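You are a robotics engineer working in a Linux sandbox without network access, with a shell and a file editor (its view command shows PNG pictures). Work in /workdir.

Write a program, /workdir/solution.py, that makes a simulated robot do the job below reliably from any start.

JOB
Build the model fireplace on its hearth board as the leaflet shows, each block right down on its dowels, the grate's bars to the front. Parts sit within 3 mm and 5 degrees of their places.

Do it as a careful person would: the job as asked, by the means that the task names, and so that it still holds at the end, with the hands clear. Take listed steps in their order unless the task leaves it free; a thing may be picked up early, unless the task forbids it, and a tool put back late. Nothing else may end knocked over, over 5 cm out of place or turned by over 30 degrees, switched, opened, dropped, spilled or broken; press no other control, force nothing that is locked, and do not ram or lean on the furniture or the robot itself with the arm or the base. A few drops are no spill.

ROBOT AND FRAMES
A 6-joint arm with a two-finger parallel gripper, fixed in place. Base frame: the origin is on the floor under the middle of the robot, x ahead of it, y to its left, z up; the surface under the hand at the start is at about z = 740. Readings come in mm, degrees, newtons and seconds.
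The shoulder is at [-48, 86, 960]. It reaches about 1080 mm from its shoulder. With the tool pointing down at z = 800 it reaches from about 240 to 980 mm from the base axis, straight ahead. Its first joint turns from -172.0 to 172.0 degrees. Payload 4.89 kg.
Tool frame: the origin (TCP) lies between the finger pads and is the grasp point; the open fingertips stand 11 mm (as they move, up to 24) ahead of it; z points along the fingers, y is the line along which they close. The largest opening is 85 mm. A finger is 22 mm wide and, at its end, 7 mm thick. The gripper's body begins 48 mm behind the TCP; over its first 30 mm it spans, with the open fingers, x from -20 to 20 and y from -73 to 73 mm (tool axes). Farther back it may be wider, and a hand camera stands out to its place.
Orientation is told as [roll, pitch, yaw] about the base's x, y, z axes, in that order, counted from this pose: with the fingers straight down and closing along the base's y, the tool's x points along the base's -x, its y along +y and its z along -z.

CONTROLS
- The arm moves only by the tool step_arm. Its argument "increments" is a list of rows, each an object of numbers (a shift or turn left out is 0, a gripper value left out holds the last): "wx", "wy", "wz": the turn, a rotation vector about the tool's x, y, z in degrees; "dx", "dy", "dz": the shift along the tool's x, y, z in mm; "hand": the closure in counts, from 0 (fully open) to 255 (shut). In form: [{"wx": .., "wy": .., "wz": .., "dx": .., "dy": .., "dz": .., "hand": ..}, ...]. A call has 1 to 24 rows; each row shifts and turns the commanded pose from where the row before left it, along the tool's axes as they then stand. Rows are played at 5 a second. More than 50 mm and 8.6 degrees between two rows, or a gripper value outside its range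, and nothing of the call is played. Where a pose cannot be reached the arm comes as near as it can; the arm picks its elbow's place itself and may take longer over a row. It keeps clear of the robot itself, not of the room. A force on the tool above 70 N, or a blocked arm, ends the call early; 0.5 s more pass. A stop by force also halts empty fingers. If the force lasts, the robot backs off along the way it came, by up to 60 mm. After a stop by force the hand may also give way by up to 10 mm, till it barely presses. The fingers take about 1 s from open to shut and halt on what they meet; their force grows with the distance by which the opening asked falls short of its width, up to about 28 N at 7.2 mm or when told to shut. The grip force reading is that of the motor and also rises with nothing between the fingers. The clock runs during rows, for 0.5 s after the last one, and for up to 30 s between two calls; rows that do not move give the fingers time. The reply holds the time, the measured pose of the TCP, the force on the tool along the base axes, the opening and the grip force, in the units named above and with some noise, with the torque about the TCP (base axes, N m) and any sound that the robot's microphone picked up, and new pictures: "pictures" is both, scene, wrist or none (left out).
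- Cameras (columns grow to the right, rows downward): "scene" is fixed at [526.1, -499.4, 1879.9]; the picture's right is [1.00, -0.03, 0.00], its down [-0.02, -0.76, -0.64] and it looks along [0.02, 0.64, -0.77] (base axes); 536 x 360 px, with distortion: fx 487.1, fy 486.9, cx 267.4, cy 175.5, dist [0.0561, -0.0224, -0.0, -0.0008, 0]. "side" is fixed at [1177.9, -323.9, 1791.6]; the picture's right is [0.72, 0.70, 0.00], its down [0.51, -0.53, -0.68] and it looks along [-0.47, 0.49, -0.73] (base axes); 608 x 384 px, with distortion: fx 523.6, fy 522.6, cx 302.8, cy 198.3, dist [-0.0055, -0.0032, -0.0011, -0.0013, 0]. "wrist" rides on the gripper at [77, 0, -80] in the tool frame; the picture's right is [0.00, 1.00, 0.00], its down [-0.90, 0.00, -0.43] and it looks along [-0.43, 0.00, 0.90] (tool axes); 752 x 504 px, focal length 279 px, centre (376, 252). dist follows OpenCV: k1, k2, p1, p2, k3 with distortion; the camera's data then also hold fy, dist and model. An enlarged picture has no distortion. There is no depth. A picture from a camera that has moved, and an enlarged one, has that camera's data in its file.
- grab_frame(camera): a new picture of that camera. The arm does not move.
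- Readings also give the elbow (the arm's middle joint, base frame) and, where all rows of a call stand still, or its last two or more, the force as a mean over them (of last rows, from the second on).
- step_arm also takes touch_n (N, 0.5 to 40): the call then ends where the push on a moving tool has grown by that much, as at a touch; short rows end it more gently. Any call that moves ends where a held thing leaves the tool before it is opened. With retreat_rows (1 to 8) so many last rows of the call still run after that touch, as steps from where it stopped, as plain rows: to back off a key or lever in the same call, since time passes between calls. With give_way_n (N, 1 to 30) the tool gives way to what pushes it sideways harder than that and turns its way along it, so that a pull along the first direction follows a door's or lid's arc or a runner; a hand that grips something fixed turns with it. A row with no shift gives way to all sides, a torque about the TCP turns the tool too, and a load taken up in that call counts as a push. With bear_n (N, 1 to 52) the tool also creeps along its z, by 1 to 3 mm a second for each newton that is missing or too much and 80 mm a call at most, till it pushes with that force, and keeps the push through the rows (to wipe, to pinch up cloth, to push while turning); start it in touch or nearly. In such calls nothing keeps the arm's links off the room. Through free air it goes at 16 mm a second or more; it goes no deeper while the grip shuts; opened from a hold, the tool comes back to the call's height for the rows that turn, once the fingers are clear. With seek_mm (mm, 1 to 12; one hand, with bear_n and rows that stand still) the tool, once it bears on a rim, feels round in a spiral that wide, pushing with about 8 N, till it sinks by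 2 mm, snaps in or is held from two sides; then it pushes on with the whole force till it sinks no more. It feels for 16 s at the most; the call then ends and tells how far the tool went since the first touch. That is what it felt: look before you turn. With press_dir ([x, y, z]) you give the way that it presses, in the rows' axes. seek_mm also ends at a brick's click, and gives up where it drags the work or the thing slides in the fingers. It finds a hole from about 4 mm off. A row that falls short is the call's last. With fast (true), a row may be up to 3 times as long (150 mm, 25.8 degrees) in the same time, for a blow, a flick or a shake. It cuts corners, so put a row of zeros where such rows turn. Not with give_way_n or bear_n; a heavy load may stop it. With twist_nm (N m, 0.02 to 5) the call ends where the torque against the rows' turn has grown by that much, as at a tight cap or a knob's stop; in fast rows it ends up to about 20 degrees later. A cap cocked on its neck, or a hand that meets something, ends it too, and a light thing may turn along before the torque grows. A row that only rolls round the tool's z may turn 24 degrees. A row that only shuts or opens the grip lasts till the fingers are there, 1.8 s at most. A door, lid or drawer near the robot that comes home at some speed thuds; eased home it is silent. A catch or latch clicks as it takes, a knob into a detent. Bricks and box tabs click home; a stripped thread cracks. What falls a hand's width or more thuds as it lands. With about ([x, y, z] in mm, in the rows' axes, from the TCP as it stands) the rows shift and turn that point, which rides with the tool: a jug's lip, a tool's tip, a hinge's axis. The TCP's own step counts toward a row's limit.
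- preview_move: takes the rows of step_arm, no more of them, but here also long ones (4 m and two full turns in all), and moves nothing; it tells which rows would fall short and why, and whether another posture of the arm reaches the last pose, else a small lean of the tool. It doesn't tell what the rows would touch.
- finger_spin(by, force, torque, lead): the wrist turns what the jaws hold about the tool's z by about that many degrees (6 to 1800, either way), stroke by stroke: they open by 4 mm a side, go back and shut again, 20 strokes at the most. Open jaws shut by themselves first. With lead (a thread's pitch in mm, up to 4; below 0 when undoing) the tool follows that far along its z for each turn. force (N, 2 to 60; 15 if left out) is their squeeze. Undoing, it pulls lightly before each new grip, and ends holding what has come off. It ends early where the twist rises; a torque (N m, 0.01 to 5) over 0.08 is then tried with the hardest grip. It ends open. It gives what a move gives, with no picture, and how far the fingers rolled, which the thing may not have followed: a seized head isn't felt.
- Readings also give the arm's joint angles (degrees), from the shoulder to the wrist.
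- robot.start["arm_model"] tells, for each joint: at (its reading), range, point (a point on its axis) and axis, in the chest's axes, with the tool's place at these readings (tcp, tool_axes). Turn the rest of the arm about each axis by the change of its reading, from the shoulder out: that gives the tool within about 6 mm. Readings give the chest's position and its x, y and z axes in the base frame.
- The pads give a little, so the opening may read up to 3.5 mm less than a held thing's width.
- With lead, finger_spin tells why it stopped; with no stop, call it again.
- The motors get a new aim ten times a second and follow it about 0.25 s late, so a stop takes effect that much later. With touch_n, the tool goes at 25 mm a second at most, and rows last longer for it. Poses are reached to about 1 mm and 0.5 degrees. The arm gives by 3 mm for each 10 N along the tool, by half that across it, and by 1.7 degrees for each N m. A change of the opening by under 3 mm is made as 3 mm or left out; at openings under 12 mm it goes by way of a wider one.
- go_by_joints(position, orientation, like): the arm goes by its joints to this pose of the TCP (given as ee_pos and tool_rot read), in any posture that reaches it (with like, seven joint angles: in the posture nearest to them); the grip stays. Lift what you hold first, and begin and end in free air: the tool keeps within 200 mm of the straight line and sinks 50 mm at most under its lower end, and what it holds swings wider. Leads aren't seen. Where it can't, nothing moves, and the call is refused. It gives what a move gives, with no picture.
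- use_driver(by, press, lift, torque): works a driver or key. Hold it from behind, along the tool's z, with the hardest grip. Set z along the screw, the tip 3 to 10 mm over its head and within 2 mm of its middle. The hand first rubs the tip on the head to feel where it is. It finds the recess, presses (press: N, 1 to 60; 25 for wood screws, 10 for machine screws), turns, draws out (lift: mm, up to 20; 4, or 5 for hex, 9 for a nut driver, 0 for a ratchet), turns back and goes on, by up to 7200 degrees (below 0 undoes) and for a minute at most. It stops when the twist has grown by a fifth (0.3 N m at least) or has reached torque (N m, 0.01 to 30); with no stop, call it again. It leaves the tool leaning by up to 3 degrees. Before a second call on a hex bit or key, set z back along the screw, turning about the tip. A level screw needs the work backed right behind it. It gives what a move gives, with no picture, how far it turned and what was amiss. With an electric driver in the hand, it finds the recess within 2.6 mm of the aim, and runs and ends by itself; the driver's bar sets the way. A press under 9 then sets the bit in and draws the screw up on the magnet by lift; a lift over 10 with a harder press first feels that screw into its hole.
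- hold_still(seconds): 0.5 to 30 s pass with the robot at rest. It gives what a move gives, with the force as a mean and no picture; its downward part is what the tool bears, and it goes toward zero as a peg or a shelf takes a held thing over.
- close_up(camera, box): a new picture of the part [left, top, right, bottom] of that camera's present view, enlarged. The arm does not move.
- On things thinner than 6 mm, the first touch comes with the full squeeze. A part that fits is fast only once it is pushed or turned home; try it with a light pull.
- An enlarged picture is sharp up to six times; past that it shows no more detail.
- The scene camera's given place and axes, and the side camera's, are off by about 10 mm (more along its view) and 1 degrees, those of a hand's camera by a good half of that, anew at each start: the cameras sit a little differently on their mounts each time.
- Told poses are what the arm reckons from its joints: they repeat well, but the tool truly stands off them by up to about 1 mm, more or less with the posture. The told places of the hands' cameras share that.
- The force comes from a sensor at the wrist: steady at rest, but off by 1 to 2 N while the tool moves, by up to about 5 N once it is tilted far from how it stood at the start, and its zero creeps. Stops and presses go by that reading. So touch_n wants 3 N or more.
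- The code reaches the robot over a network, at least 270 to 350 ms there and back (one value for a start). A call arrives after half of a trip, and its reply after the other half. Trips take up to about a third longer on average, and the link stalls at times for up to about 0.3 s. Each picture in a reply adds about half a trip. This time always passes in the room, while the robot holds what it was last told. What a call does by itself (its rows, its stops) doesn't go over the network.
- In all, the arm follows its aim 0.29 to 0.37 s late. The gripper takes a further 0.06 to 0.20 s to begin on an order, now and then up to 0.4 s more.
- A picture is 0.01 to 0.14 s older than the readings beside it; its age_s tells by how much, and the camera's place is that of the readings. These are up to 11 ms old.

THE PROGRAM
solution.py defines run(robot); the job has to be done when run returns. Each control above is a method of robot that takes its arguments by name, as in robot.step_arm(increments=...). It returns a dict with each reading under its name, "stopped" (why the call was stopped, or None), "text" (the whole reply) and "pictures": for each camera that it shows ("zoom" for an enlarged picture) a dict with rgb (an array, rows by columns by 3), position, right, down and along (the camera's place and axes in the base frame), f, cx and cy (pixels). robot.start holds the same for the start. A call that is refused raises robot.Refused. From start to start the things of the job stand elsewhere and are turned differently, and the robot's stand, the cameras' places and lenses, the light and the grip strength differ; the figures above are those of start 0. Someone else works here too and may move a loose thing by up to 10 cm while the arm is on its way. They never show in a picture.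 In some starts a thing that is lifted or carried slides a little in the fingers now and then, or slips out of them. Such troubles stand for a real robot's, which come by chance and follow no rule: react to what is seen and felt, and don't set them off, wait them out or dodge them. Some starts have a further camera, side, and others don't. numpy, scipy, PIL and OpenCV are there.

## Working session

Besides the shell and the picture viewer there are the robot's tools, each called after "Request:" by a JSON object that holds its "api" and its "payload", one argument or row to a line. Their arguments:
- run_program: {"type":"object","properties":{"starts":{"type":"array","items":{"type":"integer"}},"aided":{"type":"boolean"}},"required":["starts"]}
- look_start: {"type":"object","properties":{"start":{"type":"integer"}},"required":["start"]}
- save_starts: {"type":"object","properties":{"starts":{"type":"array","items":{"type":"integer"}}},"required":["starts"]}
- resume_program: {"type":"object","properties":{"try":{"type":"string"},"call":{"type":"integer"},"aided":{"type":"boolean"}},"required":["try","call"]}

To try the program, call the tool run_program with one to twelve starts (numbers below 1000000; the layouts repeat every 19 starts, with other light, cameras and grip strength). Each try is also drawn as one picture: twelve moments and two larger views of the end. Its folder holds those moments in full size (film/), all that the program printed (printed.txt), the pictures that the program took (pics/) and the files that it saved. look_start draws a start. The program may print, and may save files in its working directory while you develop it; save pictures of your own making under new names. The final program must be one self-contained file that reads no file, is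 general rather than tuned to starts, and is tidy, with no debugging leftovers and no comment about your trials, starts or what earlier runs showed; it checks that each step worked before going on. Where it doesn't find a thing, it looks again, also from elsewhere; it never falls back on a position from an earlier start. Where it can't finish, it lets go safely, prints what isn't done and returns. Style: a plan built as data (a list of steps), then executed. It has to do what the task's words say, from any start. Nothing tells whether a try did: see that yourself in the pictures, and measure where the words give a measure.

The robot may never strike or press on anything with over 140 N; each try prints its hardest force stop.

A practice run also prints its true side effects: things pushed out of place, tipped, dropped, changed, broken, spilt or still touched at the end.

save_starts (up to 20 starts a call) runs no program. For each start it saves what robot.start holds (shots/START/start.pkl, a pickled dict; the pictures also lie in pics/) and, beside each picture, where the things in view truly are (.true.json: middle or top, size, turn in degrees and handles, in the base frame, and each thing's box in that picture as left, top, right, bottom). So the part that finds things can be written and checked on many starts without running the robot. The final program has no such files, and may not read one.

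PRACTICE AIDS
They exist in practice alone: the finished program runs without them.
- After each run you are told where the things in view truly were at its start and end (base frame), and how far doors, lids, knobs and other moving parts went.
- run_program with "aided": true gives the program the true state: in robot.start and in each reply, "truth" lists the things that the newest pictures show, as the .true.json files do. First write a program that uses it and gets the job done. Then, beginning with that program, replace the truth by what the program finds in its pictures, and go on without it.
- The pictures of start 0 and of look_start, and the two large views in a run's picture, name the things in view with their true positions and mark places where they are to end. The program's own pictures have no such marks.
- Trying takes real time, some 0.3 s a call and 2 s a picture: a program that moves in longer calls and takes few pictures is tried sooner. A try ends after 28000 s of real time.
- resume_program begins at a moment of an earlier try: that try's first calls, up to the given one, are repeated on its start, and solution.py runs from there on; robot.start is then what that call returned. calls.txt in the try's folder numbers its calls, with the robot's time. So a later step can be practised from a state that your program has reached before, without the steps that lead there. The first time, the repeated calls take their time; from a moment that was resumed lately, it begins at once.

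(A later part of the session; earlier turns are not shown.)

Request:
{"api": "run_program", "payload": {
  "starts": [200,201,202,203,204,205,206,207],
  "aided": true
}}

```text
start 200: the program ran to its end; ended at 1725 s after 690 calls; force stops 0; side effects: none; picture: runs/029_start200/film.png
truly, at the start (base frame, mm): hearth board middle [552.0, 299.0, 762.0], turned -47.0 degrees; log rack middle [169.0, 469.0, 751.0], turned -57.0 degrees; brick pier middle [452.0, 223.0, 782.0], turned 167.0 degrees; log rack middle [866.0, 126.0, 751.0], turned 113.0 degrees; brick pier middle [848.0, -27.0, 782.0], turned 64.0 degrees; fire grate middle [435.0, 438.0, 750.0], turned 35.0 degrees; chimney breast middle [776.0, 191.0, 779.0], turned 56.0 degrees; brick wall panel middle [392.0, 602.0, 779.0], turned -35.0 degrees; brick lintel middle [903.0, 233.0, 751.0], turned -48.0 degrees; wide chimney block middle [380.0, 395.0, 771.0], turned -51.0 degrees; slim chimney block middle [778.0, 84.0, 772.0], turned -158.0 degrees; chimney coping middle [304.0, 565.0, 749.0], turned 160.0 degrees; chimney pot middle [624.0, 21.0, 751.0], turned -162.0 degrees
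truly, at the end (base frame, mm): hearth board middle [552.0, 299.0, 762.0], turned -47.0 degrees; log rack middle [531.0, 346.0, 788.0], turned -47.0 degrees; brick pier middle [517.0, 371.0, 819.0], turned 133.0 degrees; log rack middle [595.0, 277.0, 788.0], turned -47.0 degrees; brick pier middle [620.0, 259.0, 819.0], turned 133.0 degrees; fire grate middle [567.0, 313.0, 787.0], turned -47.0 degrees; chimney breast middle [558.0, 306.0, 816.0], turned -47.0 degrees; brick wall panel middle [603.0, 364.0, 779.0], turned -48.0 degrees; brick lintel middle [903.0, 233.0, 751.0], turned -48.0 degrees; wide chimney block middle [380.0, 395.0, 771.0], turned -51.0 degrees; slim chimney block middle [778.0, 84.0, 772.0], turned -158.0 degrees; chimney coping middle [304.0, 565.0, 749.0], turned 160.0 degrees; chimney pot middle [624.0, 21.0, 751.0], turned -162.0 degrees; leaflet middle [686.0, 473.0, 885.0], turned -45.0 degrees
truly, parts that move: door lever turns from 0 (shut) to 40 (open) degrees: -0 at the start, -0 to -0 on the way, -0 at the end
c468 the fingers met something on their way to the wall panel
c494 the fingers met something on their way to the wall panel
c522 the fingers met something on their way to the wall panel
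c551 the fingers met something on their way to the wall panel
c577 the fingers met something on their way to the wall panel
c605 the fingers met something on their way to the wall panel
c634 the fingers met something on their way to the wall panel
c660 the fingers met something on their way to the wall panel
c688 the fingers met something on their way to the wall panel
Not done: wall panel, lintel, wide chimney block, slim chimney block, coping, chimney pot. Last setback: the fingers met something on their way to the wall panel.
calls 690 t 1724.3 real 1519

start 201: the program ran to its end; ended at 2577 s after 1003 calls; force stops 1, the hardest at 83 N; side effects: none; picture: runs/029_start201/film.png
truly, at the start (base frame, mm): hearth board middle [620.0, 259.0, 762.0], turned 141.0 degrees; log rack middle [480.0, 214.0, 751.0], turned 161.0 degrees; brick pier middle [438.0, 559.0, 782.0], turned 142.0 degrees; log rack middle [665.0, 53.0, 751.0], turned -22.0 degrees; brick pier middle [834.0, -95.0, 782.0], turned 18.0 degrees; fire grate middle [439.0, 278.0, 750.0], turned 42.0 degrees; chimney breast middle [519.0, 137.0, 779.0], turned 113.0 degrees; brick wall panel middle [521.0, 477.0, 779.0], turned -40.0 degrees; brick lintel middle [1013.0, 80.0, 751.0], turned -137.0 degrees; wide chimney block middle [445.0, 452.0, 771.0], turned -39.0 degrees; slim chimney block middle [886.0, 57.0, 772.0], turned 87.0 degrees; chimney coping middle [535.0, 567.0, 749.0], turned -105.0 degrees; chimney pot middle [833.0, 167.0, 751.0], turned 166.0 degrees; leaflet middle [802.0, 351.0, 885.0], turned -43.0 degrees
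truly, at the end (base frame, mm): hearth board middle [620.0, 259.0, 762.0], turned 141.0 degrees; brick pier middle [665.0, 193.0, 819.0], turned 141.0 degrees; log rack middle [574.0, 276.0, 788.0], turned 141.0 degrees; brick pier middle [547.0, 289.0, 819.0], turned -40.0 degrees; fire grate middle [608.0, 243.0, 787.0], turned 141.0 degrees; chimney breast middle [615.0, 252.0, 816.0], turned 141.0 degrees; brick wall panel middle [594.0, 226.0, 816.0], turned 141.0 degrees; brick lintel middle [607.0, 241.0, 866.0], turned 141.0 degrees; wide chimney block middle [306.0, 464.0, 768.0], turned 12.0 degrees; slim chimney block middle [886.0, 57.0, 772.0], turned 87.0 degrees; chimney coping middle [535.0, 567.0, 749.0], turned -105.0 degrees; chimney pot middle [833.0, 167.0, 751.0], turned 166.0 degrees; glue bottle middle [431.0, 714.0, 827.0], turned -35.0 degrees; door lever middle [-24.0, 432.0, 1021.0], turned to -0.0 degrees (shut 0.0, open 40.0)
truly, parts that move: door lever turns from 0 (shut) to 40 (open) degrees: -0 at the start, -0 to -0 on the way, -0 at the end
c300 stopped in row 3: the held thing left the tool; the commanded 
c341 stopped in row 3: the force on the tool changed by as much as 
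c480 stopped in row 3: the held thing left the tool; the commanded 
c768 stopped in row 24: the held thing left the tool; the commanded
solution.py:2131: UserWarning: Gimbal lock detected. Setting third angle to zero since it is not possible to uniquely determine all angles.
  self.advance(step)
c870 stopped in row 4: the held thing left the tool; the commanded 
c871 stopped in row 4: the force on the tool passed its limit at 83
c915 stopped in row 3: the held thing left the tool; the commanded 
c916 the wide chimney block has left the fingers
c961 stopped in row 1: the held thing left the tool; the commanded 
Not done: wide chimney block, slim chimney block, coping, chimney pot. Last setback: fall.
calls 1003 t 2576.3 real 2017

start 202: the program ran to its end; ended at 799 s after 289 calls; force stops 0; side effects: none; picture: runs/029_start202/film.png
truly, at the start (base frame, mm): hearth board middle [593.0, 303.0, 762.0], turned 148.0 degrees; log rack middle [275.0, 597.0, 751.0], turned 110.0 degrees; brick pier middle [381.0, 382.0, 782.0], turned -142.0 degrees; log rack middle [750.0, 190.0, 751.0], turned -133.0 degrees; brick pier middle [778.0, 124.0, 782.0], turned -142.0 degrees; fire grate middle [380.0, 305.0, 750.0], turned -137.0 degrees; chimney breast middle [857.0, 160.0, 779.0], turned 22.0 degrees; brick wall panel middle [442.0, 570.0, 779.0], turned -39.0 degrees; brick lintel middle [949.0, 98.0, 751.0], turned -126.0 degrees; wide chimney block middle [364.0, 493.0, 771.0], turned -10.0 degrees; slim chimney block middle [715.0, 102.0, 772.0], turned -68.0 degrees; chimney coping middle [272.0, 467.0, 749.0], turned -63.0 degrees; chimney pot middle [486.0, 156.0, 751.0], turned -144.0 degrees; leaflet middle [734.0, 423.0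, 885.0], turned -45.0 degrees
truly, at the end (base frame, mm): hearth board middle [593.0, 303.0, 762.0], turned 148.0 degrees; log rack middle [275.0, 597.0, 751.0], turned 110.0 degrees; brick pier middle [381.0, 382.0, 782.0], turned -142.0 degrees; log rack middle [750.0, 190.0, 751.0], turned -133.0 degrees; brick pier middle [778.0, 124.0, 782.0], turned -142.0 degrees; fire grate middle [528.0, 247.0, 750.0], turned 69.0 degrees; chimney breast middle [857.0, 160.0, 779.0], turned 22.0 degrees; brick wall panel middle [442.0, 570.0, 779.0], turned -39.0 degrees; brick lintel middle [949.0, 98.0, 751.0], turned -126.0 degrees; wide chimney block middle [364.0, 493.0, 771.0], turned -10.0 degrees; slim chimney block middle [715.0, 102.0, 772.0], turned -68.0 degrees; chimney coping middle [272.0, 467.0, 749.0], turned -63.0 degrees; chimney pot middle [486.0, 156.0, 751.0], turned -144.0 degrees; leaflet middle [734.0, 423.0, 885.0], turned -45.0 degrees
c113 the grate can't be reached
c138 the grate can't be reached
c162 the grate can't be reached
c187 the grate can't be reached
c212 the grate can't be reached
c236 the grate can't be reached
c261 the grate can't be reached
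c286 the grate can't be reached
Not done: grate, left log rack, right log rack, chimney breast, left pier, right pier, wall panel, lintel, wide chimney block, slim chimney block, coping, chimney pot. Last setback: the grate can't be reached.
calls 289 t 798.7 real 829

start 203: the program ran to its end; ended at 1240 s after 562 calls; force stops 0; side effects: none; picture: runs/029_start203/film.png
truly, at the start (base frame, mm): hearth board middle [619.0, 415.0, 762.0], turned -55.0 degrees; log rack middle [235.0, 557.0, 751.0], turned -74.0 degrees; brick pier middle [463.0, 321.0, 782.0], turned -25.0 degrees; log rack middle [600.0, 221.0, 751.0], turned -169.0 degrees; brick pier middle [757.0, 63.0, 782.0], turned 159.0 degrees; fire grate middle [419.0, 517.0, 750.0], turned -58.0 degrees; chimney breast middle [810.0, 300.0, 779.0], turned -140.0 degrees; brick wall panel middle [487.0, 656.0, 779.0], turned -42.0 degrees; brick lintel middle [977.0, 250.0, 751.0], turned -148.0 degrees; wide chimney block middle [429.0, 585.0, 771.0], turned 134.0 degrees; slim chimney block middle [921.0, 118.0, 772.0], turned -102.0 degrees; chimney coping middle [314.0, 671.0, 749.0], turned 43.0 degrees; chimney pot middle [739.0, 170.0, 751.0], turned 95.0 degrees
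truly, at the end (base frame, mm): hearth board middle [619.0, 415.0, 762.0], turned -55.0 degrees; log rack middle [605.0, 463.0, 788.0], turned -56.0 degrees; brick pier middle [594.0, 491.0, 819.0], turned -55.0 degrees; log rack middle [659.0, 385.0, 788.0], turned -55.0 degrees; brick pier middle [682.0, 366.0, 819.0], turned 124.0 degrees; fire grate middle [636.0, 426.0, 787.0], turned -55.0 degrees; chimney breast middle [626.0, 420.0, 816.0], turned -55.0 degrees; brick wall panel middle [654.0, 440.0, 816.0], turned -55.0 degrees; brick lintel middle [638.0, 428.0, 866.0], turned 125.0 degrees; wide chimney block middle [638.0, 428.0, 901.0], turned 125.0 degrees; slim chimney block middle [638.0, 428.0, 957.0], turned -55.0 degrees; chimney coping middle [638.0, 429.0, 991.0], turned 125.0 degrees; chimney pot middle [638.0, 429.0, 1005.0], turned 110.0 degrees; leaflet middle [702.0, 602.0, 885.0], turned -47.0 degrees
truly, parts that move: door lever turns from 0 (shut) to 40 (open) degrees: -0 at the start, -0 to -0 on the way, -0 at the end
The fireplace is built.
calls 562 t 1238.9 real 1104

start 204: the program ran to its end; ended at 1512 s after 574 calls; force stops 0; side effects: none; picture: runs/029_start204/film.png
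truly, at the start (base frame, mm): hearth board middle [668.0, 230.0, 762.0], turned -69.0 degrees; log rack middle [487.0, 430.0, 751.0], turned 127.0 degrees; brick pier middle [382.0, 410.0, 782.0], turned -9.0 degrees; log rack middle [510.0, 170.0, 751.0], turned -163.0 degrees; brick pier middle [856.0, -77.0, 782.0], turned 101.0 degrees; fire grate middle [412.0, 310.0, 750.0], turned -179.0 degrees; chimney breast middle [756.0, 3.0, 779.0], turned -162.0 degrees; brick wall panel middle [541.0, 484.0, 779.0], turned -71.0 degrees; brick lintel middle [1020.0, 121.0, 751.0], turned 56.0 degrees; wide chimney block middle [628.0, 536.0, 771.0], turned 118.0 degrees; slim chimney block middle [905.0, -18.0, 772.0], turned 21.0 degrees; chimney coping middle [275.0, 478.0, 749.0], turned 4.0 degrees; chimney pot middle [911.0, -172.0, 751.0], turned -103.0 degrees
truly, at the end (base frame, mm): hearth board middle [668.0, 230.0, 762.0], turned -69.0 degrees; log rack middle [490.0, 279.0, 751.0], turned -42.0 degrees; brick pier middle [382.0, 410.0, 782.0], turned -9.0 degrees; log rack middle [666.0, 280.0, 788.0], turned -69.0 degrees; brick pier middle [856.0, -77.0, 782.0], turned 101.0 degrees; fire grate middle [605.0, 254.0, 770.0], turned -37.0 degrees; chimney breast middle [762.0, -1.0, 779.0], turned -45.0 degrees; brick wall panel middle [541.0, 484.0, 779.0], turned -71.0 degrees; brick lintel middle [1020.0, 121.0, 751.0], turned 56.0 degrees; wide chimney block middle [628.0, 536.0, 771.0], turned 118.0 degrees; slim chimney block middle [905.0, -18.0, 772.0], turned 21.0 degrees; chimney coping middle [275.0, 478.0, 749.0], turned 4.0 degrees; chimney pot middle [911.0, -172.0, 751.0], turned -103.0 degrees; leaflet middle [837.0, 351.0, 885.0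], turned -43.0 degrees
truly, parts that move: door lever turns from 0 (shut) to 40 (open) degrees: -0 at the start, -0 to -0 on the way, -0 at the end
c149 the log rack is no longer where it was
c258 the grate is not to be seen in its place
c301 the right log rack is not to be seen in its place
c506 the grate can't be reached
c524 the grate can't be reached
c540 the grate can't be reached
c556 the grate can't be reached
c572 the grate can't be reached
Not done: grate, right log rack, chimney breast, left pier, right pier, wall panel, lintel, wide chimney block, slim chimney block, coping, chimney pot. Last setback: the grate can't be reached.
calls 574 t 1511.3 real 1432

start 205: the program ran to its end; ended at 1668 s after 582 calls; force stops 0; side effects: fp logs1 on the floor; picture: runs/029_start205/film.png
truly, at the start (base frame, mm): hearth board middle [713.0, 203.0, 762.0], turned -41.0 degrees; log rack middle [488.0, 265.0, 751.0], turned 33.0 degrees; brick pier middle [235.0, 500.0, 782.0], turned -99.0 degrees; log rack middle [889.0, -135.0, 751.0], turned 154.0 degrees; brick pier middle [812.0, 0.0, 782.0], turned 139.0 degrees; fire grate middle [403.0, 283.0, 750.0], turned -125.0 degrees; chimney breast middle [615.0, 65.0, 779.0], turned -125.0 degrees; brick wall panel middle [557.0, 424.0, 779.0], turned -35.0 degrees; brick lintel middle [983.0, 92.0, 751.0], turned -100.0 degrees; wide chimney block middle [482.0, 381.0, 771.0], turned 46.0 degrees; slim chimney block middle [810.0, -90.0, 772.0], turned -17.0 degrees; chimney coping middle [394.0, 527.0, 749.0], turned 92.0 degrees; chimney pot middle [968.0, -128.0, 751.0], turned 27.0 degrees; leaflet middle [798.0, 370.0, 885.0], turned -44.0 degrees
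truly, at the end (base frame, mm): 
truly, parts that move: door lever turns from 0 (shut) to 40 (open) degrees: -0 at the start, -0 to -0 on the way, -0 at the end
c208 the left log rack is not to be seen in its place
c389 stopped in row 20: the held thing left the tool; the commanded
c459 a log rack is not in sight
c486 a log rack is not in sight
c532 the left log rack can't be reached
c580 a log rack is not in sight
Not done: left log rack, left pier, right pier, wall panel, lintel, wide chimney block, slim chimney block, coping, chimney pot. Last setback: a log rack is not in sight.
calls 582 t 1667.6 real 1532

start 206: the program ran to its end; ended at 1105 s after 488 calls; force stops 0; side effects: none; picture: runs/029_start206/film.png
truly, at the start (base frame, mm): hearth board middle [672.0, 294.0, 762.0], turned -53.0 degrees; log rack middle [565.0, 147.0, 751.0], turned -117.0 degrees; brick pier middle [348.0, 432.0, 782.0], turned 162.0 degrees; log rack middle [970.0, -73.0, 751.0], turned 122.0 degrees; brick pier middle [728.0, 35.0, 782.0], turned 164.0 degrees; fire grate middle [373.0, 347.0, 750.0], turned 31.0 degrees; chimney breast middle [632.0, 95.0, 779.0], turned -57.0 degrees; brick wall panel middle [554.0, 512.0, 779.0], turned -37.0 degrees; brick lintel middle [945.0, 163.0, 751.0], turned -103.0 degrees; wide chimney block middle [425.0, 534.0, 771.0], turned -90.0 degrees; slim chimney block middle [865.0, 38.0, 772.0], turned 20.0 degrees; chimney coping middle [454.0, 301.0, 749.0], turned -137.0 degrees; chimney pot middle [815.0, -13.0, 751.0], turned -5.0 degrees; leaflet middle [788.0, 450.0, 885.0], turned -44.0 degrees
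truly, at the end (base frame, mm): hearth board middle [672.0, 294.0, 762.0], turned -53.0 degrees; log rack middle [656.0, 341.0, 788.0], turned -53.0 degrees; brick pier middle [645.0, 369.0, 819.0], turned 127.0 degrees; log rack middle [712.0, 266.0, 788.0], turned -53.0 degrees; brick pier middle [735.0, 246.0, 819.0], turned 127.0 degrees; fire grate middle [687.0, 305.0, 787.0], turned -54.0 degrees; chimney breast middle [679.0, 299.0, 816.0], turned -53.0 degrees; brick wall panel middle [706.0, 319.0, 816.0], turned -53.0 degrees; brick lintel middle [690.0, 307.0, 866.0], turned -54.0 degrees; wide chimney block middle [690.0, 307.0, 901.0], turned -53.0 degrees; slim chimney block middle [690.0, 307.0, 957.0], turned -54.0 degrees; chimney coping middle [691.0, 307.0, 991.0], turned -54.0 degrees; chimney pot middle [691.0, 307.0, 1005.0], turned 8.0 degrees; leaflet middle [788.0, 450.0, 885.0], turned -44.0 degrees
truly, parts that move: door lever turns from 0 (shut) to 40 (open) degrees: -0 at the start, -0 to -0 on the way, -0 at the end
The fireplace is built.
calls 488 t 1104.1 real 993

start 207: the program ran to its end; ended at 1451 s after 546 calls; force stops 0; side effects: none; picture: runs/029_start207/film.png
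truly, at the start (base frame, mm): hearth board middle [629.0, 431.0, 762.0], turned -53.0 degrees; log rack middle [393.0, 371.0, 751.0], turned 138.0 degrees; brick pier middle [478.0, 618.0, 782.0], turned 64.0 degrees; log rack middle [785.0, 17.0, 751.0], turned 154.0 degrees; brick pier middle [777.0, 113.0, 782.0], turned -4.0 degrees; fire grate middle [294.0, 622.0, 750.0], turned -133.0 degrees; chimney breast middle [531.0, 312.0, 779.0], turned -12.0 degrees; brick wall panel middle [399.0, 722.0, 779.0], turned -48.0 degrees; brick lintel middle [870.0, 238.0, 751.0], turned 129.0 degrees; wide chimney block middle [382.0, 640.0, 771.0], turned 79.0 degrees; slim chimney block middle [854.0, 91.0, 772.0], turned 121.0 degrees; chimney coping middle [311.0, 725.0, 749.0], turned 100.0 degrees; chimney pot middle [566.0, 239.0, 751.0], turned -156.0 degrees; leaflet middle [734.0, 565.0, 885.0], turned -45.0 degrees
truly, at the end (base frame, mm): hearth board middle [629.0, 431.0, 762.0], turned -53.0 degrees; log rack middle [613.0, 478.0, 788.0], turned -53.0 degrees; brick pier middle [693.0, 384.0, 819.0], turned 127.0 degrees; log rack middle [671.0, 402.0, 788.0], turned -53.0 degrees; brick pier middle [601.0, 505.0, 819.0], turned -53.0 degrees; fire grate middle [645.0, 443.0, 787.0], turned -53.0 degrees; chimney breast middle [636.0, 436.0, 816.0], turned -53.0 degrees; brick wall panel middle [667.0, 541.0, 779.0], turned -45.0 degrees; brick lintel middle [870.0, 238.0, 751.0], turned 129.0 degrees; wide chimney block middle [382.0, 640.0, 771.0], turned 79.0 degrees; slim chimney block middle [854.0, 91.0, 772.0], turned 121.0 degrees; chimney coping middle [311.0, 725.0, 749.0], turned 100.0 degrees; chimney pot middle [566.0, 239.0, 751.0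], turned -156.0 degrees; leaflet middle [735.0, 565.0, 885.0], turned -45.0 degrees
truly, parts that move: door lever turns from 0 (shut) to 40 (open) degrees: -0 at the start, -0 to -0 on the way, -0 at the end
c387 the wall panel can't be reached
c406 the wall panel can't be reached
c423 the wall panel can't be reached
c443 the wall panel can't be reached
c462 the wall panel can't be reached
c484 the wall panel can't be reached
c503 the wall panel can't be reached
c522 the wall panel can't be reached
c543 the wall panel can't be reached
Not done: wall panel, lintel, wide chimney block, slim chimney block, coping, chimney pot. Last setback: the wall panel can't be reached.
calls 546 t 1450.2 real 1386
```

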